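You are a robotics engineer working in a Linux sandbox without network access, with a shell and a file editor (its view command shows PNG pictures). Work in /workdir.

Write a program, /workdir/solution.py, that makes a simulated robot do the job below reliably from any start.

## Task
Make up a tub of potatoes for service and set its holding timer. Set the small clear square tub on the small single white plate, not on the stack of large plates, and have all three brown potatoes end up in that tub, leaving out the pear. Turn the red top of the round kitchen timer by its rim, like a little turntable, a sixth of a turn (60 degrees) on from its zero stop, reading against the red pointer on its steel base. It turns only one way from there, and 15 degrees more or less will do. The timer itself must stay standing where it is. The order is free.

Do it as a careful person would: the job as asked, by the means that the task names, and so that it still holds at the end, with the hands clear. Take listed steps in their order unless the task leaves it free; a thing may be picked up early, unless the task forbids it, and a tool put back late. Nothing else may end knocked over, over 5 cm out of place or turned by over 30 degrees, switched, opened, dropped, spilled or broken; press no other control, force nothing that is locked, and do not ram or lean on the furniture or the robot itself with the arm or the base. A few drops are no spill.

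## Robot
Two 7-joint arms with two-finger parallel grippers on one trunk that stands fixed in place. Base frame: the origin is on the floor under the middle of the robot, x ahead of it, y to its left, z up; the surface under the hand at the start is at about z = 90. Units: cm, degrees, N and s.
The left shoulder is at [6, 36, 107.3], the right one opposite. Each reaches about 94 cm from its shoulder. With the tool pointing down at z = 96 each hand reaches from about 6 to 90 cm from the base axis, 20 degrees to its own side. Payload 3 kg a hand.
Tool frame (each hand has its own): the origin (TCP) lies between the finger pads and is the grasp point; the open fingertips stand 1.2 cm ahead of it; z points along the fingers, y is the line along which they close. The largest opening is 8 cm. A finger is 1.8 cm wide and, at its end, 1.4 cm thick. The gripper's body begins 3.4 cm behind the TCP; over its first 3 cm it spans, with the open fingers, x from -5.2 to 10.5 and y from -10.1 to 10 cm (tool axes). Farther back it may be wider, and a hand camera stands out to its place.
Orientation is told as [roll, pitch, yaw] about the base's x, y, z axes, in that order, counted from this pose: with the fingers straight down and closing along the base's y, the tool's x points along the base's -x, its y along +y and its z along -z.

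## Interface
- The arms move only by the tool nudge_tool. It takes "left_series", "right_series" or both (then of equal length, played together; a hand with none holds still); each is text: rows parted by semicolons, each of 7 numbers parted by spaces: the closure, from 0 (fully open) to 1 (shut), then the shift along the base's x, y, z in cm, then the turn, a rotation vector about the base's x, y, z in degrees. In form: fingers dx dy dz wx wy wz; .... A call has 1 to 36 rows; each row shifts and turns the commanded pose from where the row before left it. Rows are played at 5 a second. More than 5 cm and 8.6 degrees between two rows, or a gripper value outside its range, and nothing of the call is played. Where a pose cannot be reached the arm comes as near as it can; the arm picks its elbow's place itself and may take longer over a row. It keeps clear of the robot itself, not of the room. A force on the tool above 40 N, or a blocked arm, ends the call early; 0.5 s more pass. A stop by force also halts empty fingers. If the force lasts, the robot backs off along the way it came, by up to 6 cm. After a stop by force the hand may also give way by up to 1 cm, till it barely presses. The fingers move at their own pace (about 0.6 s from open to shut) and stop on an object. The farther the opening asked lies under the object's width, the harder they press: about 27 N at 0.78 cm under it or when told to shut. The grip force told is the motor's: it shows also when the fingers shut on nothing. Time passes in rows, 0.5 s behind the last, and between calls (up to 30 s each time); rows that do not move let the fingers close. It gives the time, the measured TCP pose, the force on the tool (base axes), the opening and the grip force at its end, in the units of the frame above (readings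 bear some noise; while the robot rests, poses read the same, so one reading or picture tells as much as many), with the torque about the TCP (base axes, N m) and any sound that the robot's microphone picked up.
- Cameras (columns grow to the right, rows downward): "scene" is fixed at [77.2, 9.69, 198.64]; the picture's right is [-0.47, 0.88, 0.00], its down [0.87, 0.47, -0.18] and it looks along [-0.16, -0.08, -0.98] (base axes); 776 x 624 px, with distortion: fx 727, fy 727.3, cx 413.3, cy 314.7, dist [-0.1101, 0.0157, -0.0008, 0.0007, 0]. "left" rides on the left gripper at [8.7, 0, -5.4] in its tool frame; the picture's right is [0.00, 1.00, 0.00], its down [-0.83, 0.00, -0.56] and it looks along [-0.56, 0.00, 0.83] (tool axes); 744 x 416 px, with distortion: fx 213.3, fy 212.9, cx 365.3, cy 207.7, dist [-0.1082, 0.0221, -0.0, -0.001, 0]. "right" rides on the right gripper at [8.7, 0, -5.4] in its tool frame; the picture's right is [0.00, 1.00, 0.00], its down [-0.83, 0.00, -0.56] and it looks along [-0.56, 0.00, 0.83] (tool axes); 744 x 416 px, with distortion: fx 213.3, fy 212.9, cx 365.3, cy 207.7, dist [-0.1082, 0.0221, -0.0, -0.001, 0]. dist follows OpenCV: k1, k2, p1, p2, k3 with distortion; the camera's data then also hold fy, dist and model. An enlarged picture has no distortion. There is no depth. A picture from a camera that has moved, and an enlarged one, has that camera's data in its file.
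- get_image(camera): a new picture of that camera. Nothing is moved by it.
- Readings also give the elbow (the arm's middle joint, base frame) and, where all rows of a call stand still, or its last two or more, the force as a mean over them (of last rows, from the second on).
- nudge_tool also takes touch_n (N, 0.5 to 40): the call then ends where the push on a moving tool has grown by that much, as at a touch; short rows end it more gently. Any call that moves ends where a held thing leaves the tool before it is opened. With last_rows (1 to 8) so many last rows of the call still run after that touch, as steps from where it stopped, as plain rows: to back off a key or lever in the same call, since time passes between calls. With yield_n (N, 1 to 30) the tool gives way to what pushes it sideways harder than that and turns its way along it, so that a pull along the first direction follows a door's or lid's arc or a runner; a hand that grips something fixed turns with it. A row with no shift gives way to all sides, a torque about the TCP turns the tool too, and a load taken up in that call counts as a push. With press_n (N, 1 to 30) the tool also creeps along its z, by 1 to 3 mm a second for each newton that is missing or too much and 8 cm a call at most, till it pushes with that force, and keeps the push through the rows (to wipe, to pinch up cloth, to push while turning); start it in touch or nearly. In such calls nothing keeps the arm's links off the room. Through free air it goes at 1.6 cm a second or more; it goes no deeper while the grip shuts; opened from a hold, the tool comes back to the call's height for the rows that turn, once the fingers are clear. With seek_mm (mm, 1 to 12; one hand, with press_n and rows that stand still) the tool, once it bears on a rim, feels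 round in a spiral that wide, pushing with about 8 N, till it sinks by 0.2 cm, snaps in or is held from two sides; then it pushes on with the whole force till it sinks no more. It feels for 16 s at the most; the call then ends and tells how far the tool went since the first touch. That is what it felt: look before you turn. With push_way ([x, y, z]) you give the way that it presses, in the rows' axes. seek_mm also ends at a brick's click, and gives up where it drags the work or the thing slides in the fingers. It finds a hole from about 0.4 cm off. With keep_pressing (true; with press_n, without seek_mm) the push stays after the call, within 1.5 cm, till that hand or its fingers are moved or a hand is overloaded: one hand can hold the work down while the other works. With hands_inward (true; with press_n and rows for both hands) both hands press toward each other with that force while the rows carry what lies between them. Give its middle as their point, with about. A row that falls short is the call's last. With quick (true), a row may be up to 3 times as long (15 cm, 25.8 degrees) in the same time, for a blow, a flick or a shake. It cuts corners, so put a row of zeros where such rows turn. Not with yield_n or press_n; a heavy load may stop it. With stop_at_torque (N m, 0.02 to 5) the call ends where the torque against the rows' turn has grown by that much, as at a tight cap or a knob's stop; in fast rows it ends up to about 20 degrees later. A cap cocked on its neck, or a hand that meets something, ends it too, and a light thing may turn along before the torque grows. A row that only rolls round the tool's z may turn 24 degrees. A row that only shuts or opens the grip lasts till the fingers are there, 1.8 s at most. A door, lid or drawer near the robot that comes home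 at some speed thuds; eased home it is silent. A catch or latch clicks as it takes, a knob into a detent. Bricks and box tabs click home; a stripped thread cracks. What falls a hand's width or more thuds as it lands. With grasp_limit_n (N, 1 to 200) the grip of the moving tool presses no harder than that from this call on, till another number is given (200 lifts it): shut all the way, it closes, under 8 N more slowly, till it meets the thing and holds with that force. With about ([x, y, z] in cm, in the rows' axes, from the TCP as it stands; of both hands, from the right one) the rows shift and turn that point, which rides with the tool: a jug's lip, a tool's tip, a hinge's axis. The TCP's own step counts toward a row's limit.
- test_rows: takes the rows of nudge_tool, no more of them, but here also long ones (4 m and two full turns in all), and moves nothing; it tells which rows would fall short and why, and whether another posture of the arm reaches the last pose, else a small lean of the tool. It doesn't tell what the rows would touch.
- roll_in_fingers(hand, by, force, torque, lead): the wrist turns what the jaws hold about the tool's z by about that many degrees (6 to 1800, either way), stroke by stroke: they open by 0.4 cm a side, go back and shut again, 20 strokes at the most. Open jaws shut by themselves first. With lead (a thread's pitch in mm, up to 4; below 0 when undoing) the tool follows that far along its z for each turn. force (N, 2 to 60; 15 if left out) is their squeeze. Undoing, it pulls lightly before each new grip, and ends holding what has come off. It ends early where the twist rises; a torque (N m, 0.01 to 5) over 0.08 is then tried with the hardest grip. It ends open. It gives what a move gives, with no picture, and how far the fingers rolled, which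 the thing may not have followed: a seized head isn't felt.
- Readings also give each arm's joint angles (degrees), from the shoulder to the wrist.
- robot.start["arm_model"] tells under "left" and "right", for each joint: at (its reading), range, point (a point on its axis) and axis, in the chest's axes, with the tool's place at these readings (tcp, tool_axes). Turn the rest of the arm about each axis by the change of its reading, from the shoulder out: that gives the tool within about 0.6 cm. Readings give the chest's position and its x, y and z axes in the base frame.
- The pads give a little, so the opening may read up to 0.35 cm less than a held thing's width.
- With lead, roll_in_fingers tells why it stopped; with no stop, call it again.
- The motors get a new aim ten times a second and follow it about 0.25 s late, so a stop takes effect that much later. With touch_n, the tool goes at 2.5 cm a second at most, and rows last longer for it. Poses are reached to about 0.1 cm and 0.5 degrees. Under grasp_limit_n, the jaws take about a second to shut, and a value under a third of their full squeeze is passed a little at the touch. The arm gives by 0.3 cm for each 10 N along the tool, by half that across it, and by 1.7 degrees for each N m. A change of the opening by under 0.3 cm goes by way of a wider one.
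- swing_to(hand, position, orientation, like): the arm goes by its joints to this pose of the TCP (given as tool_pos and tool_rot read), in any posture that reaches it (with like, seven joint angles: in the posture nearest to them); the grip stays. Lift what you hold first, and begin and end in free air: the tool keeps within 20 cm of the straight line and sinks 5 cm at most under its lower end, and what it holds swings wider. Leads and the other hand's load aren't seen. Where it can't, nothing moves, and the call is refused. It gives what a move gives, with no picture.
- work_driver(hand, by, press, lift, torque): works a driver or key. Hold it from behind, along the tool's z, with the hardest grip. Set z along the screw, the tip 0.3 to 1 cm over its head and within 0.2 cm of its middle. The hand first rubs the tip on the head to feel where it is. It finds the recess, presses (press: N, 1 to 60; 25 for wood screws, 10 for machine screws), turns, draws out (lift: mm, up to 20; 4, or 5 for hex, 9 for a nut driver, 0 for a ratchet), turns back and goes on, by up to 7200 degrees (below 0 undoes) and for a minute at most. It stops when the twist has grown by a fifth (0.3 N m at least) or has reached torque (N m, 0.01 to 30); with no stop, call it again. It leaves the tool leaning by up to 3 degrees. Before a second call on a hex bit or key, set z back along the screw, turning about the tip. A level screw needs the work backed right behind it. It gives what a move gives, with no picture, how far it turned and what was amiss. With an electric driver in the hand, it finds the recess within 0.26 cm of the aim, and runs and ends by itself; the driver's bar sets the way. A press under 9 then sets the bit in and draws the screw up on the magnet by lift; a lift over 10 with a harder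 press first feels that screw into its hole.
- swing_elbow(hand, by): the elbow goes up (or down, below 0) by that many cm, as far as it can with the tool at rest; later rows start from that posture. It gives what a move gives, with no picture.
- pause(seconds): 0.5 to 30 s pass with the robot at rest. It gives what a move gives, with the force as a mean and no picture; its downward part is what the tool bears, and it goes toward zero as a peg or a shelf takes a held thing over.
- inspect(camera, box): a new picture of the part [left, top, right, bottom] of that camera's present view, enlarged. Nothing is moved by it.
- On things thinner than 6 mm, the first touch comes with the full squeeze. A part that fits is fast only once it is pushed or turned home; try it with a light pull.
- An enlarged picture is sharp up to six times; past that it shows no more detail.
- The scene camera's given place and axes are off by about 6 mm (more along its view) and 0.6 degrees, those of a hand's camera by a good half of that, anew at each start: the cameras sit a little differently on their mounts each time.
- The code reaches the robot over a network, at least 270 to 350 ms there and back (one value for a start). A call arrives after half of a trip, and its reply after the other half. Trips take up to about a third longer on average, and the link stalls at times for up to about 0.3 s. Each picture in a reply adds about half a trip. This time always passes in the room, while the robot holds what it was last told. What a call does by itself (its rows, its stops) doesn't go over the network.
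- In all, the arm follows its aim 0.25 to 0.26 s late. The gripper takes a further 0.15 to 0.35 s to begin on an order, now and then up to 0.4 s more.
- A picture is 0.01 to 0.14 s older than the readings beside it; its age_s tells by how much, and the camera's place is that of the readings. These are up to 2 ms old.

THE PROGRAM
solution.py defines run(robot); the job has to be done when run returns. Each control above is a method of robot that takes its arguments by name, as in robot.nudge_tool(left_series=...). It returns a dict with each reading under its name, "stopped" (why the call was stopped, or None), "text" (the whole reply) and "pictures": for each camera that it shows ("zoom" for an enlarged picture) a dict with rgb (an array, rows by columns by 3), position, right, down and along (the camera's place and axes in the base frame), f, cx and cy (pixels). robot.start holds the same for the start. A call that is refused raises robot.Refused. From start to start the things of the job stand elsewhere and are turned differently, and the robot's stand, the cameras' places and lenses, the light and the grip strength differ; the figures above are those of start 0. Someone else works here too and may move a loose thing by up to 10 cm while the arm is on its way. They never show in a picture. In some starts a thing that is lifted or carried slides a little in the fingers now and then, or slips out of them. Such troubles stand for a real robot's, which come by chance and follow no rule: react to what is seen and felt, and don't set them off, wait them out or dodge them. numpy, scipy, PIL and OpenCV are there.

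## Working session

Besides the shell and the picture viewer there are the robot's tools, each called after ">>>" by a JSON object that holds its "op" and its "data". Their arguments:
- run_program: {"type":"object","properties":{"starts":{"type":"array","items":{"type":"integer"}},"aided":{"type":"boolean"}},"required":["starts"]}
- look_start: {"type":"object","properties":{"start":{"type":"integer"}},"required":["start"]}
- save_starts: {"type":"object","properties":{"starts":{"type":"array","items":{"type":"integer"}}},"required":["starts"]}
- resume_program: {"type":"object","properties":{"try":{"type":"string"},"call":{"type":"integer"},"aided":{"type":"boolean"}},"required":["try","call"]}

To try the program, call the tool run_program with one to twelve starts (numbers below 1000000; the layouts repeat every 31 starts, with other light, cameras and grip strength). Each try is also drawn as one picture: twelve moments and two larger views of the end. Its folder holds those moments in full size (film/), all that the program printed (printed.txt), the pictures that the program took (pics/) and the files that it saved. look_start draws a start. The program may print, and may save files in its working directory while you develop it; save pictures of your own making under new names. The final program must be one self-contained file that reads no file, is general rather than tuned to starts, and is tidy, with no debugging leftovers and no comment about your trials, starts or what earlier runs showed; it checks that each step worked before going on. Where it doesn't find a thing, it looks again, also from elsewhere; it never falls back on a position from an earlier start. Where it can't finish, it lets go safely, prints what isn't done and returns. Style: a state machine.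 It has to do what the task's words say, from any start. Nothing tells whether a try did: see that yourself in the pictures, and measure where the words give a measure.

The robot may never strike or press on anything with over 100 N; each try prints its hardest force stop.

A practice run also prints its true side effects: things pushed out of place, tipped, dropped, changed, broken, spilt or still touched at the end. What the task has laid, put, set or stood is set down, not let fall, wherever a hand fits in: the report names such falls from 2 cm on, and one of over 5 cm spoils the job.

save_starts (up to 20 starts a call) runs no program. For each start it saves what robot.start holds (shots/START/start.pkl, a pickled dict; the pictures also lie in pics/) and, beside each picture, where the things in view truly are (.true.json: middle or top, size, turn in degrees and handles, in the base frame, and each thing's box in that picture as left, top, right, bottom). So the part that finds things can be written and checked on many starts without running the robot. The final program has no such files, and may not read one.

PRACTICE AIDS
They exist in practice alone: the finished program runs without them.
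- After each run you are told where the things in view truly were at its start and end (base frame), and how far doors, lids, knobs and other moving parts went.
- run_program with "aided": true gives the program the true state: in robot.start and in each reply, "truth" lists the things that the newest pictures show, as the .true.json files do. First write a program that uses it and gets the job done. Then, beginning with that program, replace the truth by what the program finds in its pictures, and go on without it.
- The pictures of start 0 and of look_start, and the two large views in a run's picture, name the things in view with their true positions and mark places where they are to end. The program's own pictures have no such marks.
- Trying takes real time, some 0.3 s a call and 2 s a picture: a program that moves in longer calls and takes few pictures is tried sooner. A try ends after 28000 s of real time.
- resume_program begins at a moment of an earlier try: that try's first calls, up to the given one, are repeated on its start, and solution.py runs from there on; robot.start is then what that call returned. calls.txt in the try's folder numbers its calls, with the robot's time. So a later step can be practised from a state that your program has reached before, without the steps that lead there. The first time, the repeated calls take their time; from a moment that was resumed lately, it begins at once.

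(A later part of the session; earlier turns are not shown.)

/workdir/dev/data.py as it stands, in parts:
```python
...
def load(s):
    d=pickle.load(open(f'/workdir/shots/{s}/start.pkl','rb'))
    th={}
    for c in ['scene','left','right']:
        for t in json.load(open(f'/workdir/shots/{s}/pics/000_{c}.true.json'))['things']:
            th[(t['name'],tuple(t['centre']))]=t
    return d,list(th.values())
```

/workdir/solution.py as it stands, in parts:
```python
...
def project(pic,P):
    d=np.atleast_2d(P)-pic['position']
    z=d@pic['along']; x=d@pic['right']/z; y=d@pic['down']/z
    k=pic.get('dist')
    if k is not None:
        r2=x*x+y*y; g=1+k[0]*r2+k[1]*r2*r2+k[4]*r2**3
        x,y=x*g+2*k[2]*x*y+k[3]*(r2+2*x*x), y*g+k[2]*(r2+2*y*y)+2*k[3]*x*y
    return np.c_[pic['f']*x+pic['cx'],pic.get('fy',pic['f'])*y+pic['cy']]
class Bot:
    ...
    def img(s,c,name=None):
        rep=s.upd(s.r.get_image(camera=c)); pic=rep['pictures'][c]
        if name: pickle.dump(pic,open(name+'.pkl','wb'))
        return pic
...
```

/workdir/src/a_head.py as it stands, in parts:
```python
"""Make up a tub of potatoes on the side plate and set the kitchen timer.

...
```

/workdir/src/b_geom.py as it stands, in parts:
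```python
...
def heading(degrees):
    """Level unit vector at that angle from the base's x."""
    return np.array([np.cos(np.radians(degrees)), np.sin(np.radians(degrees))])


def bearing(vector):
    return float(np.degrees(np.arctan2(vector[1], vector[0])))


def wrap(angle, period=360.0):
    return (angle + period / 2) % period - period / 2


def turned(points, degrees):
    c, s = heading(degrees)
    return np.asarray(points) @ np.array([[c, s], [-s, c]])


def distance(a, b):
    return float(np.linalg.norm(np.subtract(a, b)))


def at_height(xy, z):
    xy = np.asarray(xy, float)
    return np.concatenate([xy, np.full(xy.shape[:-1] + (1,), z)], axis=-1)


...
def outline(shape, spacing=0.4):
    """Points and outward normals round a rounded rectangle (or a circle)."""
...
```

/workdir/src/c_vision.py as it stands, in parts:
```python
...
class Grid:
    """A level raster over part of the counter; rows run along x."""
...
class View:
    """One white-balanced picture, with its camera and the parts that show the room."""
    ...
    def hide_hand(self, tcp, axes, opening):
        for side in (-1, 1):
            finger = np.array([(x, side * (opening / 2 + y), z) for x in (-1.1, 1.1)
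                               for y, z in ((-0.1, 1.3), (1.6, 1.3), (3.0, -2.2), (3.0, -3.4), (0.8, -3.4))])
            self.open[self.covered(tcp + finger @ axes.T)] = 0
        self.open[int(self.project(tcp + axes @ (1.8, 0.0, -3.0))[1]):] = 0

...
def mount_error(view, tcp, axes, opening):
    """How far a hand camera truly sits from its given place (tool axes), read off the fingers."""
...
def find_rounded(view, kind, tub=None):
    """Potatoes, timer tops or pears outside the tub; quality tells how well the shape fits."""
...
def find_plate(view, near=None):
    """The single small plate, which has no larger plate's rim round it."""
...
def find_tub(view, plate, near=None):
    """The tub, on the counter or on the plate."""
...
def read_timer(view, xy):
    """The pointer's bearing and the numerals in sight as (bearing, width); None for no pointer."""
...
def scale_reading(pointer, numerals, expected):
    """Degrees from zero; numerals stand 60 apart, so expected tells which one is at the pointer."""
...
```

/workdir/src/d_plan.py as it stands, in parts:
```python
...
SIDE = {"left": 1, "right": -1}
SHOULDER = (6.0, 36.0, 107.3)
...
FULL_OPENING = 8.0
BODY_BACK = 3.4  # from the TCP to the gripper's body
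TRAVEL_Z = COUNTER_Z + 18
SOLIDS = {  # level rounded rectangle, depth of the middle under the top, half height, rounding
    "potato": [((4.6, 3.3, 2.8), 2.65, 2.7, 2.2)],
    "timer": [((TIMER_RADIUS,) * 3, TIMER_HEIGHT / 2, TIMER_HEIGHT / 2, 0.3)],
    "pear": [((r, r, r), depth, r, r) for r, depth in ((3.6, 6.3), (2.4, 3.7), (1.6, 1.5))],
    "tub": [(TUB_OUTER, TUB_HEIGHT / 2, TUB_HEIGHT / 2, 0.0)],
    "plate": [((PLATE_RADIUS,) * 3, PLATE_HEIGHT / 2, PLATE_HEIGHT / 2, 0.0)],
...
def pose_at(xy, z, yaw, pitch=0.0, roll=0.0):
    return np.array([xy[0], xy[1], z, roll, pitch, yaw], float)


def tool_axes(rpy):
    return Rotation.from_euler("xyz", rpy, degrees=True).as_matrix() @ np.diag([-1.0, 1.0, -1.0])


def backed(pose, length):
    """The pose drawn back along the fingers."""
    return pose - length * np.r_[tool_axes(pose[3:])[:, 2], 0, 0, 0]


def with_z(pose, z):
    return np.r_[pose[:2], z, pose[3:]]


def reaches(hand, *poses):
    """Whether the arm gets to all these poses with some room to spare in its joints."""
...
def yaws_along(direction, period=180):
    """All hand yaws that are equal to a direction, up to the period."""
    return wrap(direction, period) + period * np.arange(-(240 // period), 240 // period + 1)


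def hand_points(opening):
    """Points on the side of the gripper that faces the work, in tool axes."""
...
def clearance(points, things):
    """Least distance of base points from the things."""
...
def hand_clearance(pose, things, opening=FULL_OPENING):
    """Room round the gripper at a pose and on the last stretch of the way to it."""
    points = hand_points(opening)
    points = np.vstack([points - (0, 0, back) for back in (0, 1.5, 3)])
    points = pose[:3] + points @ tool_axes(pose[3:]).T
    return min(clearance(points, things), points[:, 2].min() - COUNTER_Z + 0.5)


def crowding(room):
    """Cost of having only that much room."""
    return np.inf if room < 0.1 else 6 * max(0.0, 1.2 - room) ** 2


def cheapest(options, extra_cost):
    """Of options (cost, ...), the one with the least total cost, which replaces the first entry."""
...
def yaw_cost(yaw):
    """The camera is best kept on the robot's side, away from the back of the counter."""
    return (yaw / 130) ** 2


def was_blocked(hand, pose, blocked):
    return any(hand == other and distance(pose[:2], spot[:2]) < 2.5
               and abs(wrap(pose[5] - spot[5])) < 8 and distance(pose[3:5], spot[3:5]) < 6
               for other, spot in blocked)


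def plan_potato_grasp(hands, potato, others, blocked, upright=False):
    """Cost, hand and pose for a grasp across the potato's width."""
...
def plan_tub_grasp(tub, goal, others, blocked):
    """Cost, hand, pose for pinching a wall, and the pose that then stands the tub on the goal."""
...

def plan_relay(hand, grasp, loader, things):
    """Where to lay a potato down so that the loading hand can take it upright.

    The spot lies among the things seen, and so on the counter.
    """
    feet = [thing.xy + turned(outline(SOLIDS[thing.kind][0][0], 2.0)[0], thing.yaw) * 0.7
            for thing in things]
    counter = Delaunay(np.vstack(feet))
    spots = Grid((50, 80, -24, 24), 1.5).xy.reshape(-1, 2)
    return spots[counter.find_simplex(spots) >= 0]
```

```bash
cd /workdir; python3 - <<'E'
p='src/d_plan.py'; s=open(p).read()
s=s[:s.index('def plan_relay')]+'''def potato_points(pose, grasp, potato):
    """Points on the underside of a potato, taken at grasp, when the hand is at pose."""
    shape = SOLIDS["potato"][0][0]
    ring = turned(outline(shape, 1.5)[0], potato.yaw)
    middle = COUNTER_Z + POTATO[2]
    points = np.vstack([at_height(potato.xy + share * ring, middle - drop)
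                        for share, drop in ((1.0, 0.0), (0.85, 1.6), (0.5, POTATO[2]))])
    return pose[:3] + (points - grasp[:3]) @ tool_axes(grasp[3:]) @ tool_axes(pose[3:]).T


def tub_points(pose, grasp, tub):
    """Points on the outside of the tub, taken at grasp, when the hand is at pose."""
    rim, wall = (turned(outline(shape, 2.0)[0], tub.yaw) for shape in (TUB_OUTER, TUB_INNER))
    points = np.vstack([at_height(tub.xy + rim, tub.top - TUB_FLANGE)]
                       + [at_height(tub.xy + share * wall, tub.top - drop)
                          for share, drop in ((1.0, 4.0), (0.95, 7.0), (0.92, TUB_HEIGHT))])
    return pose[:3] + (points - grasp[:3]) @ tool_axes(grasp[3:]) @ tool_axes(pose[3:]).T


def plan_relay(hand, grasp, potato, loader, others, on_counter):
    """Cost and pose for laying a potato down where the loading hand can take it upright."""
    options = []
    for xy in Grid((48, 82, -26, 26), 1.5).xy.reshape(-1, 2):
        if distance(xy, potato.xy) < 4 or not on_counter(xy, 4.0):
            continue
        for yaw in range(-90, 91, 15):
            place = np.r_[xy, grasp[2:5], yaw]
            again = pose_at(xy, grasp[2], yaw)
            if reaches(hand, with_z(place, TRAVEL_Z)) and reaches(loader, with_z(again, TRAVEL_Z)):
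                options.append((distance(xy, grasp[:2]) / 40 + yaw_cost(yaw), place, again))

    def extra(place, again):
        room = clearance(potato_points(place, grasp, potato), others)
        if room < 1.0:
            return np.inf
        hand_room = min(hand_clearance(pose, others) for pose in (place, again))
        return crowding(room / 3) + crowding(hand_room)

    return cheapest(options, extra)


def plan_carry(hand, start, end, load, others, on_counter):
    """Waypoints of a low way from over start to over end that clears the other things."""
    way = end[:2] - start[:2]
    aside = heading(bearing(way) + 90)
    options = []
    for lift, swerve in product(np.arange(2.0, 15.0), (0, -4, 4, -8, 8, -12, 12)):
        middle = (start + end) / 2 + swerve * np.r_[aside, 0, 0, 0, 0]
        path = [with_z(pose, min(start[2], end[2]) + lift) for pose in (start, middle, end)]
        if (not swerve or on_counter(middle[:2], 3.0)) and reaches(hand, *path):
            options.append((lift + 0.2 * abs(swerve), path if swerve else path[::2]))

    def extra(path):
        for a, b in zip(path, path[1:]):
            for pose in np.linspace(a, b, int(np.abs(b - a).max() / 3) + 2):
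                points = pose[:3] + hand_points(7.0) @ tool_axes(pose[3:]).T
                at_end = min(distance(pose[:2], stop[:2]) for stop in (start, end)) < 2
                if clearance(np.vstack([points, load(pose)]), others) < (0.0 if at_end else 1.0):
                    return np.inf
        return 0.0

    best = cheapest(options, extra)
    return best[1] if best else [with_z(pose, TRAVEL_Z) for pose in (start, end)]

'''
open(p,'w').write(s)
E
cat > src/e_arm.py <<'E'

# -------------------------------------------------------------------- arms

class Setback(Exception):
    """A step did not go as it should have."""


class Arm:
    """One arm with its gripper and camera; it keeps track of the commanded pose."""

    def __init__(self, robot, hand, readings):
        self.robot, self.hand, self.readings = robot, hand, readings
        self.aim = self.pose(near=0.0)
        self.closure = 1 - min(self.opening / FULL_OPENING, 1.0)
        self.mount_error = np.zeros(3)
        self.holding = None

    @property
    def opening(self):
        return self.readings[f"{self.hand}_gripper_width"]

    def pose(self, near=None):
        """The measured pose, its yaw counted on from the commanded one."""
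        pose = np.r_[self.readings[f"{self.hand}_tool_pos"], self.readings[f"{self.hand}_tool_rot"]]
        near = self.aim[5] if near is None else near
        pose[5] = near + wrap(pose[5] - near)
        return pose

    def _play(self, rows, **options):
        series = "; ".join(" ".join(f"{value:.4f}" for value in (self.closure, *row)) for row in rows)
        reply = self.robot.nudge_tool(**{f"{self.hand}_series": series}, **options)
        self.readings.update(reply)
        return reply["stopped"]

    def _follow(self, path, stride, **options):
        """Play a path, each leg eased in and out; gives why it was stopped, or None."""
        poses = [self.aim]
        for goal in path:
            leg = goal - poses[-1]
            count = max(np.linalg.norm(leg[:3]) / stride, np.linalg.norm(leg[3:]) / (2.4 * stride))
            if count > 0.01:
                shares = np.cumsum([0.5, *np.ones(int(count)), 0.5] if count > 1 else [1.0])
                poses += list(poses[-1] + np.outer(shares / shares[-1], leg))
        for first in range(0, len(poses) - 1, 36):
            part = poses[first:first + 37]
            rows = [np.r_[b[:3] - a[:3], Rotation.from_matrix(
                tool_axes(b[3:]) @ tool_axes(a[3:]).T).as_rotvec(degrees=True)]
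                for a, b in zip(part, part[1:])]
            stopped = self._play(rows, **options)
            self.aim = part[-1] if not stopped else part[len(part) // 2]
            miss = self.pose() - self.aim
            if stopped or np.linalg.norm(miss[:3]) > 1.2 or np.abs(miss[3:]).max() > 5:
                self.aim = self.pose()
                return stopped or "it fell short"
        return None

    def move(self, *path, stride=3.0, **options):
        stopped = self._follow(path, stride, **options)
        if stopped:
            raise Setback(f"the {self.hand} arm did not get through: {stopped}")

    def feel(self, *path, force=4.0):
        """Go slowly until something is touched; gives how far short of the end that was."""
        stopped = self._follow(path, 0.5, touch_n=force)
        if stopped and "as much as was asked" not in stopped:
            raise Setback(f"the {self.hand} arm did not get through: {stopped}")
        return distance(self.aim[:3], path[-1][:3])

    def rise(self, z=TRAVEL_Z):
        """Come up to that height, drawing in toward the shoulder where the arm is too short."""
        if self.aim[2] < z:
            goal = with_z(self.aim, z)
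            inward = heading(bearing(np.multiply(SHOULDER[:2], (1, SIDE[self.hand])) - goal[:2]))
            for _ in range(8):
                if not reaches(self.hand, goal):
                    goal[:2] += 0.5 * inward
            self.move(goal)

    def travel(self, goal):
        """Take the empty hand to a pose, above the things on the counter."""
        height = min(TRAVEL_Z, goal[2] + 4)
        if distance(goal[:2], self.aim[:2]) < 4 and abs(goal[5] - self.aim[5]) < 20:
            height = goal[2]
        self.rise(height)
        over = with_z(goal, max(height, goal[2]))
        self.move(over if reaches(self.hand, over) else goal, goal)

    def open_to(self, width):
        self.closure = 1 - min(width / FULL_OPENING, 1.0)
        self.holding = None
        self._play(np.zeros((2, 6)))

    def shut(self, force=200):
        self.closure = 1.0
        self._play(np.zeros((2, 6)), grasp_limit_n=force)
        return self.opening

    def _picture(self):
        reply = self.robot.get_image(camera=self.hand)
        self.readings.update(reply)
        return reply["pictures"][self.hand]

    def calibrate(self, picture=None):
        """Find where the camera truly sits; tells whether the fingers were clearly seen."""
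        view = View(picture or self._picture())
        pose = self.pose()
        error, match = mount_error(view, pose[:3], tool_axes(pose[3:]), self.opening)
        if match > 0.8:
            self.mount_error = error
        return match > 0.8

    def look(self):
        picture, pose = self._picture(), self.pose()
        view = View(picture, tool_axes(pose[3:]) @ self.mount_error)
        view.hide_hand(pose[:3], tool_axes(pose[3:]), self.opening)
        return view

    def look_closely(self, view, points):
        """An enlarged picture of the part of the present view that holds these points."""
        pixels = np.clip(view.project(points), 0, np.array(view.open.shape[::-1]) - 1)
        box = [int(value) for value in (*pixels.min(axis=0), *pixels.max(axis=0))]
        picture = self.robot.inspect(camera=self.hand, box=box)["pictures"]["zoom"]
        return View(picture, tool_axes(self.aim[3:]) @ self.mount_error)

E
cat > src/f_job.py <<'E'

# ----------------------------------------------------------- state machine

PARK = (50.0, 38.0, COUNTER_Z + 32)
LOOKOUTS = (  # x, y, z of the left hand and of the right hand
    ((57, 22, COUNTER_Z + 30), (57, -20, COUNTER_Z + 30)),
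    ((66, 8, COUNTER_Z + 27), (64, -34, COUNTER_Z + 27)),
    ((52, 38, COUNTER_Z + 27), (64, -2, COUNTER_Z + 27)),
)
TRIES = {"tub": 6, "potatoes": 18, "timer": 5}


class Job:
    """Each state is a method that returns the next state, or None at the end."""

    def __init__(self, robot):
        self.robot = robot
        readings = dict(robot.start)
        self.arms = {hand: Arm(robot, hand, readings) for hand in SIDE}
        self.plate = self.tub = self.timer = None
        self.potatoes, self.pears = [], []
        self.footprints, self.counter = [], None
        self.blocked = []
        self.tries = Counter()
        self.loaded = 0
        self.diagonal = None
        self.tub_seated = False
        self.pointer, self.wound, self.timer_set_at = None, 0.0, None
        self.arm = self.grasp = self.goal = self.potato = None

    def run(self):
        state, setbacks = self.begin, 0
        while state:
            try:
                state = state()
            except (Setback, self.robot.Refused) as setback:
                print(f"Setback: {setback}")
                setbacks += 1
                state = self.recover if setbacks < 25 else None
        undone = self.undone()
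        print("Not done: " + "; ".join(undone.values()) if undone else "All done.")

    # What is known

    def things(self, but=None):
        known = [self.plate, self.tub, self.timer, *self.potatoes, *self.pears]
        return [thing for thing in known if thing and thing is not but]

    def on_counter(self, xy, margin):
        """Whether a spot lies well among the places where things have stood."""
        ring = xy + margin * heading(np.arange(0, 360, 90)).T
        return (self.counter.find_simplex(ring) >= 0).all()

    def tub_on_plate(self):
        if not (self.tub and self.plate):
            return False
        slack = 3.0 if self.loaded else 1.5 if self.tub_seated else 0.0
        return distance(self.tub.xy, self.plate.xy) < slack

    def undone(self):
        missing = {}
        if not self.tub_on_plate():
            missing["tub"] = "the tub is not on the small plate"
        if self.potatoes or self.loaded < POTATOES:
            missing["potatoes"] = "not all potatoes are in the tub"
        if self.timer_set_at is None:
            missing["timer"] = "the timer is not set"
        return missing

    def note_rounded(self, views, near=None):
        """Take the potatoes, the timer and the pear from the views; with near, only round there."""
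        def merged(kind, known):
            found = [(thing.quality - distance(view.position[:2], thing.xy) / 150
                      - (view.position[2] - COUNTER_Z) / 500, thing)
                     for view in views for thing in find_rounded(view, kind, self.tub)
                     if thing.quality > 0.45 and (near is None or distance(thing.xy, near) < 16)]
            kept = []
            for _, thing in sorted(found, key=lambda entry: -entry[0]):
                if all(distance(thing.xy, other.xy) > 4.5 for other in kept):
                    kept.append(thing)
            if near is not None:
                kept += [thing for thing in known if thing and distance(thing.xy, near) > 14
                         and all(distance(thing.xy, other.xy) > 4.5 for other in kept)]
            return kept

        self.potatoes = merged("potato", self.potatoes)
        self.pears = merged("pear", self.pears) or self.pears
        self.timer = next(iter(merged("timer", [self.timer])), self.timer if near is not None else None)

    def take_arm(self, hand):
        """Make that arm the working one, with the other out of its way."""
        self.arm = self.arms[hand]
        for other in self.arms.values():
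            if other is not self.arm:
                other.travel(pose_at((PARK[0], PARK[1] * SIDE[other.hand]), PARK[2], 0))
        return self.arm

    # Looking and deciding

    def begin(self):
        for arm in self.arms.values():
            if not (arm.calibrate(self.robot.start["pictures"].get(arm.hand)) or arm.calibrate()):
                print(f"The {arm.hand} camera is used as given.")
        return self.survey

    def survey(self):
        views = []
        self.plate = self.tub = None
        for stations in LOOKOUTS:
            goals = {hand: pose_at(spot, spot[2], 0) for hand, spot in zip(SIDE, stations)}
            inward = {hand: SIDE[hand] * (arm.aim[1] - goals[hand][1]) for hand, arm in self.arms.items()}
            for hand in sorted(SIDE, key=inward.get):
                self.arms[hand].travel(goals[hand])
            new = [self.arms[hand].look() for hand in ("right", "left")]
            for view in new:
                self.plate = self.plate or find_plate(view)
                self.tub = self.tub or find_tub(view, self.plate)
            views += new
            self.note_rounded(views)
            if self.plate and self.tub and self.timer and len(self.potatoes) + self.loaded >= POTATOES:
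                break
        self.footprints += [thing.xy + 0.7 * turned(outline(SOLIDS[thing.kind][0][0], 2.0)[0], thing.yaw)
                            for thing in self.things()]
        self.counter = Delaunay(np.vstack(self.footprints)) if self.footprints else None
        return self.decide

    def decide(self):
        undone = self.undone()
        for task, possible, state in (
                ("tub", self.tub and self.plate, self.grasp_tub),
                ("potatoes", self.tub and self.potatoes, self.grasp_potato),
                ("timer", self.timer, self.read_scale)):
            if task in undone and possible and self.tries[task] < TRIES[task]:
                self.tries[task] += 1
                return state
        return None

    def recover(self):
        """Set down what is held, let go and come up."""
        for arm in self.arms.values():
            if arm.holding and arm.opening > 0.1 and arm.holding != "timer":
                arm.feel(with_z(arm.aim, COUNTER_Z + 2.5), force=2.5)
            if arm.closure == 1.0:
                arm.open_to(5.5 if arm.holding == "tub" else FULL_OPENING)
            arm.rise()
            if arm.closure:
                arm.open_to(FULL_OPENING)
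        return self.survey

    def descend(self, grasp):
        """Lower the open hand to a grasp; a touch on the way rules that grasp out."""
        if self.arm.feel(grasp) > 0.5:
            self.blocked.append((self.arm.hand, grasp))
            self.arm.move(backed(self.arm.aim, 4), stride=1.5)
            raise Setback("the hand met something on its way down")

    # The tub

    def grasp_tub(self):
        for _ in range(4):
            expected = self.tub.xy
            plan = plan_tub_grasp(self.tub, self.plate.xy, self.things(but=self.tub), self.blocked)
            if not plan:
                raise Setback("no hand can take the tub")
            _, hand, self.grasp, self.goal = plan
            arm = self.take_arm(hand)
            middle = (self.tub.xy + self.grasp[:2]) / 2
            lookout = pose_at(middle, self.tub.top + 11, self.grasp[5])
            arm.travel(lookout if reaches(hand, lookout) else with_z(self.grasp, TRAVEL_Z))
            view = arm.look()
            self.plate = find_plate(view, self.plate.xy) or self.plate
            self.tub = find_tub(view, self.plate, expected)
            if not self.tub:
                raise Setback("the tub is no longer where it was")
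            if distance(self.tub.xy, self.plate.xy) < 0.7:
                self.tub_seated = True
                return self.survey
            if distance(self.tub.xy, expected) < 2:
                break
        self.note_rounded([view], self.tub.xy)
        plan = plan_tub_grasp(self.tub, self.plate.xy, self.things(but=self.tub), self.blocked)
        if not plan or plan[1] != arm.hand:
            raise Setback("this hand cannot take the tub")
        self.grasp, self.goal = plan[2:]
        arm.open_to(5.5)
        arm.travel(with_z(self.grasp, self.tub.top + 3))
        self.descend(self.grasp)
        if not 0.1 < arm.shut() < 2.0:
            raise Setback("the fingers missed the tub's wall")
        arm.holding = "tub"
        return self.place_tub

    def place_tub(self):
        arm, tub, grasp = self.arm, self.tub, self.grasp
        others = self.things(but=tub)
        path = plan_carry(arm.hand, grasp, self.goal, lambda pose: tub_points(pose, grasp, tub),
                          others, self.on_counter)
        arm.move(*path, stride=1.5)
        plate = find_plate(arm.look(), self.plate.xy)
        if plate and distance(plate.xy, self.plate.xy) > 1.5:
            self.goal = self.goal + np.r_[plate.xy - self.plate.xy, 0, 0, 0, 0]
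            self.plate = plate
            arm.move(with_z(self.goal, arm.aim[2]), stride=1.5)
        arm.feel(with_z(self.goal, self.goal[2] - 1.5), force=3.0)
        arm.open_to(5.0)
        arm.move(backed(arm.aim, 5), stride=1.5)
        arm.rise()
        arm.open_to(FULL_OPENING)
        return self.check_tub

    def check_tub(self):
        arm = self.arm
        lookout = pose_at(self.plate.xy - (2, 0), COUNTER_Z + 23, 0)
        arm.travel(lookout if reaches(arm.hand, lookout) else arm.aim)
        view = arm.look()
        self.plate = find_plate(view, self.plate.xy)
        self.tub = self.plate and find_tub(view, self.plate, self.plate.xy)
        self.tub_seated = bool(self.tub) and distance(self.tub.xy, self.plate.xy) < 0.9
        return self.survey

    # The potatoes

    def loading_hand(self):
        return "right" if self.tub.xy[1] < 0 else "left"

    def plan_potato(self, potato):
        """Cost, hand, pose and whether that hand can put it straight into the tub."""
        others = self.things(but=potato)
        plan = plan_potato_grasp([self.loading_hand()], potato, others, self.blocked, upright=True)
        if plan and plan[0] < 4:
            return (*plan, True)
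        plan = plan_potato_grasp(SIDE, potato, others, self.blocked)
        return plan and (plan[0] + 10, *plan[1:], False)

    def grasp_potato(self):
        plans = [(plan[0] + distance(potato.xy, self.tub.xy) / 8, potato, plan)
                 for potato in self.potatoes for plan in [self.plan_potato(potato)] if plan]
        if not plans:
            raise Setback("no hand can take a potato")
        _, potato, (_, hand, grasp, direct) = min(plans, key=lambda entry: entry[0])
        for _ in range(5):
            arm = self.take_arm(hand)
            hover = backed(grasp, 9)
            arm.travel(hover)
            expected = potato.xy
            self.note_rounded([arm.look()], expected)
            potato = min(self.potatoes, key=lambda thing: distance(thing.xy, expected), default=None)
            plan = potato and distance(potato.xy, expected) < 13 and self.plan_potato(potato)
            if not plan:
                raise Setback("the potato is no longer where it was")
            _, hand, grasp, direct = plan
            change = np.abs(backed(grasp, 9) - hover)
            if hand == arm.hand and change[:2].max() < 3.5 and change[5] < 25:
                break
        else:
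            raise Setback("the potato does not lie still")
        arm.move(backed(grasp, 5.5))
        self.descend(grasp)
        if not 4.5 < arm.shut() < 7.6:
            raise Setback("the fingers missed the potato")
        arm.holding, self.potato, self.grasp = "potato", potato, grasp
        return self.load_potato if direct else self.relay_potato

    def relay_potato(self):
        arm, potato, grasp = self.arm, self.potato, self.grasp
        others = self.things(but=potato)
        plan = plan_relay(arm.hand, grasp, potato, self.loading_hand(), others, self.on_counter)
        if not plan:
            raise Setback("there is no room to pass the potato on")
        place = plan[1]
        path = plan_carry(arm.hand, grasp, place, lambda pose: potato_points(pose, grasp, potato),
                          others, self.on_counter)
        arm.move(*path, stride=2.0)
        arm.feel(with_z(place, place[2] - 0.3), force=2.5)
        arm.open_to(FULL_OPENING)
        arm.move(backed(arm.aim, 6), stride=2.0)
        return self.survey

    def load_potato(self):
        arm, tub = self.arm, self.tub
        if self.diagonal is None:
            corner = bearing(np.subtract(TUB_INNER[:2], TUB_INNER[2]))
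            self.diagonal = min((wrap(tub.yaw + sign * corner - 90, 180) for sign in (-1, 1)),
                                key=lambda yaw: abs(yaw - self.grasp[5] / 4))
        above = pose_at(tub.xy, tub.top + 6, self.diagonal)
        arm.move(with_z(self.grasp, above[2]), above, stride=2.5)
        tub = self.tub = find_tub(arm.look(), self.plate, tub.xy)
        if not tub:
            raise Setback("the tub is no longer where it was")
        across = (2.1, -2.1, 1.0)[min(self.loaded, 2)] * heading(self.diagonal + 90)
        arm.move(pose_at(tub.xy + 0.5 * across, tub.top + 4.5, self.diagonal))
        arm.feel(pose_at(tub.xy + across, tub.top, self.diagonal),
                 pose_at(tub.xy + across, tub.top - BODY_BACK + 0.25, self.diagonal), force=2.5)
        arm.open_to(arm.opening + 0.7)
        self.loaded += 1
        arm.rise()
        arm.open_to(FULL_OPENING)
        return self.survey

    # The timer

    def timer_lookout(self, hand, facing):
        """Pose from which the camera sees the timer's side at that bearing, or None."""
        for yaw in sorted(yaws_along(facing + 180, 360), key=abs):
            pose = pose_at(self.timer.xy + 3 * heading(facing), COUNTER_Z + 13.5, yaw)
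            if reaches(hand, pose):
                return pose
        return None

    def view_timer(self, pose):
        arm = self.arm
        arm.travel(pose)
        view = arm.look()
        expected = self.timer.xy
        self.note_rounded([view], expected)
        if distance(self.timer.xy, expected) > 1.5:
            raise Setback("the timer is no longer where it was")
        ring = self.timer.xy + outline((TIMER_RADIUS + 0.7,) * 3, 1.0)[0]
        close = arm.look_closely(view, np.vstack([at_height(ring, COUNTER_Z + z) for z in (0, 7)]))
        return read_timer(close, self.timer.xy)

    def read_scale(self):
        hand = "left" if self.timer.xy[1] > 0 else "right"
        self.take_arm(hand)
        sweep = [180 - SIDE[hand] * turn for turn in (0, -60, 80, 160, 200)]
        known = [] if self.pointer is None else [self.pointer + turn for turn in (0, -25, 25, -40, 40)]
        for facing in known + sweep:
            pose = self.timer_lookout(hand, facing)
            seen = pose is not None and self.view_timer(pose)
            reading = seen and scale_reading(*seen, self.wound)
            if seen and reading is not None:
                self.pointer, self.wound = seen[0], reading
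                print(f"The timer reads {reading:.1f} degrees.")
                if abs(reading - TIMER_AIM) < TIMER_SLACK:
                    self.timer_set_at = self.arm.readings["time"]
                    return self.survey
                return self.turn_timer
        raise Setback("the timer's pointer was not seen")

    def turn_timer(self):
        arm, turn = self.arm, self.wound - TIMER_AIM
        others = self.things(but=self.timer)
        options = [(abs(yaw - arm.aim[5] + turn / 2) / 100 + yaw_cost(yaw),
                    pose_at(self.timer.xy, COUNTER_Z + 5.3, yaw)) for yaw in range(-200, 200, 10)]

        def extra(grasp):
            poses = [grasp + (0, 0, 0, 0, 0, share * turn) for share in np.linspace(0, 1, 6)]
            if was_blocked(arm.hand, grasp, self.blocked) or not reaches(arm.hand, *poses):
                return np.inf
            return crowding(min(hand_clearance(pose, others) for pose in poses))

        plan = cheapest(options, extra)
        if not plan:
            raise Setback("there is no room to turn the timer")
        grasp = plan[1]
        arm.travel(backed(grasp, 8))
        expected = self.timer.xy
        self.note_rounded([arm.look()], expected)
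        if distance(self.timer.xy, expected) > 1.5:
            raise Setback("the timer is no longer where it was")
        grasp[:2] = self.timer.xy
        arm.move(backed(grasp, 4))
        self.descend(grasp)
        if abs(arm.shut(force=20) - 2 * TIMER_RADIUS) > 0.6:
            raise Setback("the fingers missed the timer's top")
        arm.holding = "timer"
        arm.move(grasp + (0, 0, 0, 0, 0, turn), stride=1.6, press_n=5)
        self.wound -= turn
        arm.open_to(FULL_OPENING)
        arm.move(backed(arm.aim, 8), stride=2.0)
        return self.read_scale


def run(robot):
    Job(robot).run()
E
cat > dev/dbg.py <<'E'


# ---- development logging
import pickle as _pk, time as _tm
class _Spy:
    def __init__(s, r): s._r=r; s.start=r.start; s.Refused=r.Refused; s.n=0; s.truth=None
    def __getattr__(s, name):
        f=getattr(s._r,name)
        def g(**kw):
            rep=f(**kw); s.n+=1
            if name=='nudge_tool':
                h='left' if 'left_series' in kw else 'right'
                print(f"   [{s.n}] t{rep['time']} {h[0]} {rep[h+'_tool_pos']} {rep[h+'_tool_rot']} F{rep[h+'_force']} T{rep[h+'_wrist_torque']} w{rep[h+'_gripper_width']}", {k:v for k,v in kw.items() if 'series' not in k} or '', (rep['stopped'] or '')[:150], rep.get('sound',''))
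                extra=[l for l in rep['text'].split('\n') if not l.startswith(('time','left_','right_','chest','left joints','right joints','stopped in'))]
                if extra: print('      TEXT',extra)
            if name in('get_image','inspect'):
                s.truth=rep.get('truth')
                _pk.dump({k:v for k,v in rep.items()},open(f'img{s.n:03d}.pkl','wb'))
                if name=='get_image': print(f"   [{s.n}] image {kw['camera']}", ' '.join(f"{t['name'].split()[-1]}{t['centre']}y{t.get('yaw',t.get('now'))}t{t.get('tilt','')}".replace(' ','') for t in (s.truth or []) if t['name'] in('clear tub','side plate','potato','dial','kitchen timer')))
            return rep
        return g
def run(robot):
    job=Job(_Spy(robot))
    for name in [n for n in dir(Job) if n in 'begin survey decide recover search grasp_tub place_tub check_tub grasp_potato relay_potato load_potato check_load read_scale turn_timer finish'.split()]:
        def wrapm(f,name=name):
            def g():
                t=_tm.process_time(); print('STATE',name,'| loaded',job.loaded,'|',' '.join(f"{k.kind}({k.xy[0]:.1f},{k.xy[1]:.1f},{k.yaw:.0f},q{k.quality:.2f})" for k in job.things()) if name not in('survey',) else '')
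                try: return f()
                finally: print('   cpu %.1f'%(_tm.process_time()-t))
            return g
        setattr(job,name,wrapm(getattr(job,name)))
    job.run()
    _pk.dump({h:a.mount_error for h,a in job.arms.items()},open('mount.pkl','wb'))
E
cat > dev/build.sh <<'E'
cd /workdir; cat src/*.py > solution.py; [ "$1" = dbg ] && cat dev/dbg.py >> solution.py; python3 -m py_compile solution.py && wc -l solution.py
E
chmod +x dev/build.sh; dev/build.sh dbg
```

```text
1189 solution.py
```

>>> {"op": "run_program", "data": {"starts": [0], "aided": true}}

```text
start 0: the program ran to its end; ended at 377 s after 157 calls; force stops 0; side effects: none; picture: runs/006_start0/film.png
truly, at the start (base frame, cm): clear tub middle [67.3, -3.1, 95.0], turned -1.0 degrees; side plate middle [69.0, -26.0, 91.0], turned 180.0 degrees; potato middle [71.2, 11.8, 92.6], turned -90.0 degrees; potato middle [63.0, 25.0, 92.6], turned 180.0 degrees; potato middle [75.7, 27.7, 92.6], turned -113.0 degrees; dial middle [57.3, 12.0, 94.8], turned to 0.0 degrees (shut 0.0, open 355.0); pear middle [65.0, 37.0, 94.9], turned 180.0 degrees; kitchen timer middle [57.3, 12.0, 91.7], turned 105.0 degrees
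truly, at the end (base frame, cm): clear tub middle [69.2, -25.7, 96.2], turned -3.0 degrees; side plate middle [69.0, -26.0, 91.0], turned -179.0 degrees; potato middle [71.5, -24.1, 94.3], turned 140.0 degrees; potato middle [69.2, -25.2, 98.7], turned 150.0 degrees; potato middle [66.8, -28.2, 94.4], turned 147.0 degrees; dial middle [57.0, 11.8, 94.8], turned to 57.8 degrees (shut 0.0, open 355.0); kitchen timer middle [57.0, 11.8, 91.7], turned 104.0 degrees; pear middle [65.0, 37.0, 94.9], turned 180.0 degrees
truly, parts that move: dial turns from 0 (shut) to 355 (open) degrees: 0 at the start, 0 to 60 on the way, 57.8 at the end; left clean ware counter sliding door slides from 0 (shut) to 590 (open) mm: 0 at the start, 0 to 0 on the way, 0 at the end
t1 plate[69.0,-26.0,91.0]y-179.0t0 potato[71.5,-24.1,94.3]y140.0t8 potato[69.2,-25.2,98.7]y150.0t14 potato[66.8,-28.2,94.4]y147.0t33 dial[57.3,12.0,94.8]y0.0t timer[57.3,12.0,91.7]y105.0t0
   [143] t344.8 l [56.96, 11.99, 99.42] [0.1, -0.4, -80.1] F[0.0, 0.4, 0.5] T[-0.03, -0.01, -0.01] w8.02   
   [144] t347.8 l [57.05, 12.02, 95.36] [0.1, -0.4, -80.1] F[0.2, -0.1, 0.0] T[0.02, 0.03, -0.04] w8.02 {'touch_n': 4.0}  
   [145] t351.1 l [57.0, 11.99, 95.37] [0.1, -0.4, -80.1] F[0.0, 1.0, 0.0] T[0.03, -0.02, 0.0] w6.12 {'grasp_limit_n': 20}  
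   [146] t355.6 l [57.07, 11.91, 95.37] [0.2, -0.4, -141.5] F[1.3, -1.8, 4.1] T[0.07, 0.14, 0.0] w6.12 {'press_n': 5}  
   [147] t357.7 l [57.06, 11.9, 95.38] [0.2, -0.4, -141.5] F[0.1, 0.4, -0.3] T[0.01, 0.0, 0.0] w8.01   
   [148] t359.8 l [56.94, 11.97, 103.03] [0.2, -0.4, -141.5] F[-0.3, -0.2, -0.7] T[0.02, 0.03, 0.01] w8.01   
   cpu 0.6
STATE read_scale | loaded 3 | plate(68.8,-26.1,1,q0.77) tub(69.1,-25.9,-2,q0.63) timer(57.2,12.0,107,q0.97) pear(64.6,36.8,-139,q0.70)
   [149] t361.3 l [57.0, 11.88, 107.24] [0.2, -0.4, -141.4] F[0.8, -0.3, -0.7] T[-0.02, 0.01, 0.01] w8.01   
   [150] t363.8 l [59.84, 12.66, 103.18] [0.1, -0.5, -166.8] F[-0.2, -0.5, 0.1] T[0.0, 0.01, -0.04] w8.01   
   [151] image left tub[69.2,-25.7,96.2]y-3.0t1 plate[69.0,-26.0,91.0]y-179.0t0 potato[71.5,-24.1,94.3]y140.0t8 potato[69.2,-25.2,98.7]y150.0t14 potato[66.8,-28.2,94.4]y147.0t33 dial[57.0,11.8,94.8]y59.1t timer[57.0,11.8,91.7]y104.0t0
The timer reads 59.0 degrees.
   cpu 0.7
STATE survey | loaded 3 | 
   [153] t366.9 l [59.99, 12.54, 107.72] [0.1, -0.4, -166.8] F[0.4, -0.5, 0.5] T[-0.01, 0.02, 0.03] w8.01   
   [154] t372.8 l [56.85, 21.98, 119.77] [0.0, -0.5, 0.1] F[-0.3, 0.3, 1.0] T[-0.01, 0.03, 0.0] w8.01   
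   [155] t375.3 r [57.1, -19.99, 120.0] [-0.1, 0.1, -0.2] F[-0.2, 0.8, 0.3] T[-0.02, 0.02, 0.03] w7.99   
   [156] image right tub[69.2,-25.7,96.2]y-3.0t1 plate[69.0,-26.0,91.0]y-179.0t0 potato[71.5,-24.1,94.3]y140.0t8 potato[69.2,-25.2,98.7]y150.0t14 potato[66.8,-28.2,94.4]y147.0t33 dial[57.0,11.8,94.8]y57.9t timer[57.0,11.8,91.7]y104.0t0
   [157] image left tub[69.2,-25.7,96.2]y-3.0t1 plate[69.0,-26.0,91.0]y-179.0t0 potato[71.5,-24.1,94.3]y140.0t8 potato[69.2,-25.2,98.7]y150.0t14 potato[66.8,-28.2,94.4]y147.0t33 dial[57.0,11.8,94.8]y57.8t timer[57.0,11.8,91.7]y104.0t0
   cpu 3.3
STATE decide | loaded 3 | plate(68.9,-26.1,3,q0.79) tub(69.2,-25.9,-2,q0.61) timer(56.9,12.0,118,q0.95) pear(64.6,36.8,-140,q0.70)
   cpu 0.0
All done.
```

```bash
cd /workdir && ls && ls runs && wc -l src/*.py dev/dbg.py && cat dev/build.sh && cat src/a_head.py src/b_geom.py
```

```text
__pycache__
dev
pics
runs
shots
solution.py
src
start0
view
003_start0
004_start0
005_start0
006_start0
   30 src/a_head.py
   61 src/b_geom.py
  337 src/c_vision.py
  229 src/d_plan.py
  124 src/e_arm.py
  375 src/f_job.py
   33 dev/dbg.py
 1189 total
cd /workdir; cat src/*.py > solution.py; [ "$1" = dbg ] && cat dev/dbg.py >> solution.py; python3 -m py_compile solution.py && wc -l solution.py
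"""Make up a tub of potatoes on the side plate and set the kitchen timer.

A state machine (class Job) looks at the counter, takes the next thing that is
not done, does it and looks again. Lengths are in cm and angles in degrees, in
the robot's base frame.
"""
from collections import Counter
from dataclasses import dataclass
from itertools import product

import cv2
import numpy as np
from scipy import ndimage, optimize
from scipy.spatial import Delaunay
from scipy.spatial.transform import Rotation

COUNTER_Z = 90.0
WORK_AREA = (42.0, 98.0, -52.0, 56.0)  # x from, x to, y from, y to

PLATE_RADIUS, PLATE_HEIGHT = 9.93, 1.9
STACK_RADIUS, STACK_HEIGHT = 13.5, 4.3
TUB_OUTER, TUB_INNER = (8.8, 8.1, 3.4), (7.25, 6.58, 2.1)  # half sides, corner radius
TUB_HEIGHT, TUB_FLANGE = 10.0, 0.4
TUB_TAPER = 5.0
TUB_SEAT = 1.0  # how much higher the tub stands on the plate
POTATO = (4.55, 3.25, 2.65)  # half axes
POTATOES = 3
TIMER_RADIUS, TIMER_HEIGHT = 3.1, 6.3
TIMER_AIM, TIMER_SLACK = 62.0, 7.0  # a little past 60, since the timer runs back


# ---------------------------------------------------------------- geometry

def heading(degrees):
    """Level unit vector at that angle from the base's x."""
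    return np.array([np.cos(np.radians(degrees)), np.sin(np.radians(degrees))])


def bearing(vector):
    return float(np.degrees(np.arctan2(vector[1], vector[0])))


def wrap(angle, period=360.0):
    return (angle + period / 2) % period - period / 2


def turned(points, degrees):
    c, s = heading(degrees)
    return np.asarray(points) @ np.array([[c, s], [-s, c]])


def distance(a, b):
    return float(np.linalg.norm(np.subtract(a, b)))


def at_height(xy, z):
    xy = np.asarray(xy, float)
    return np.concatenate([xy, np.full(xy.shape[:-1] + (1,), z)], axis=-1)


def box_distance(points, shape):
    """Signed distance of level points from a rounded rectangle."""
    half_x, half_y, radius = shape
    q = np.abs(points) - (half_x - radius, half_y - radius)
    return np.linalg.norm(np.maximum(q, 0), axis=-1) + np.minimum(q.max(axis=-1), 0) - radius


def outline(shape, spacing=0.4):
    """Points and outward normals round a rounded rectangle (or a circle)."""
    half_x, half_y, radius = shape
    corner = np.array([half_x - radius, half_y - radius])
    points, normals = [], []
    signs = [(1, 1), (-1, 1), (-1, -1), (1, -1)]
    for k, sign in enumerate(signs):
        arc = heading(90 * k + np.arange(0, 90, np.degrees(spacing / radius))).T
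        start, end = corner * sign, corner * signs[(k + 1) % 4]
        shares = np.linspace(0, 1, int(distance(start, end) / spacing), endpoint=False)
        normal = heading(90 * k + 90)
        points += [start + radius * arc, start + np.outer(shares, end - start) + radius * normal]
        normals += [arc, np.tile(normal, (len(shares), 1))]
    return np.vstack(points), np.vstack(normals)


@dataclass(eq=False)
class Thing:
    kind: str
    xy: np.ndarray
    yaw: float = 0.0
    top: float = COUNTER_Z
    quality: float = 1.0
```

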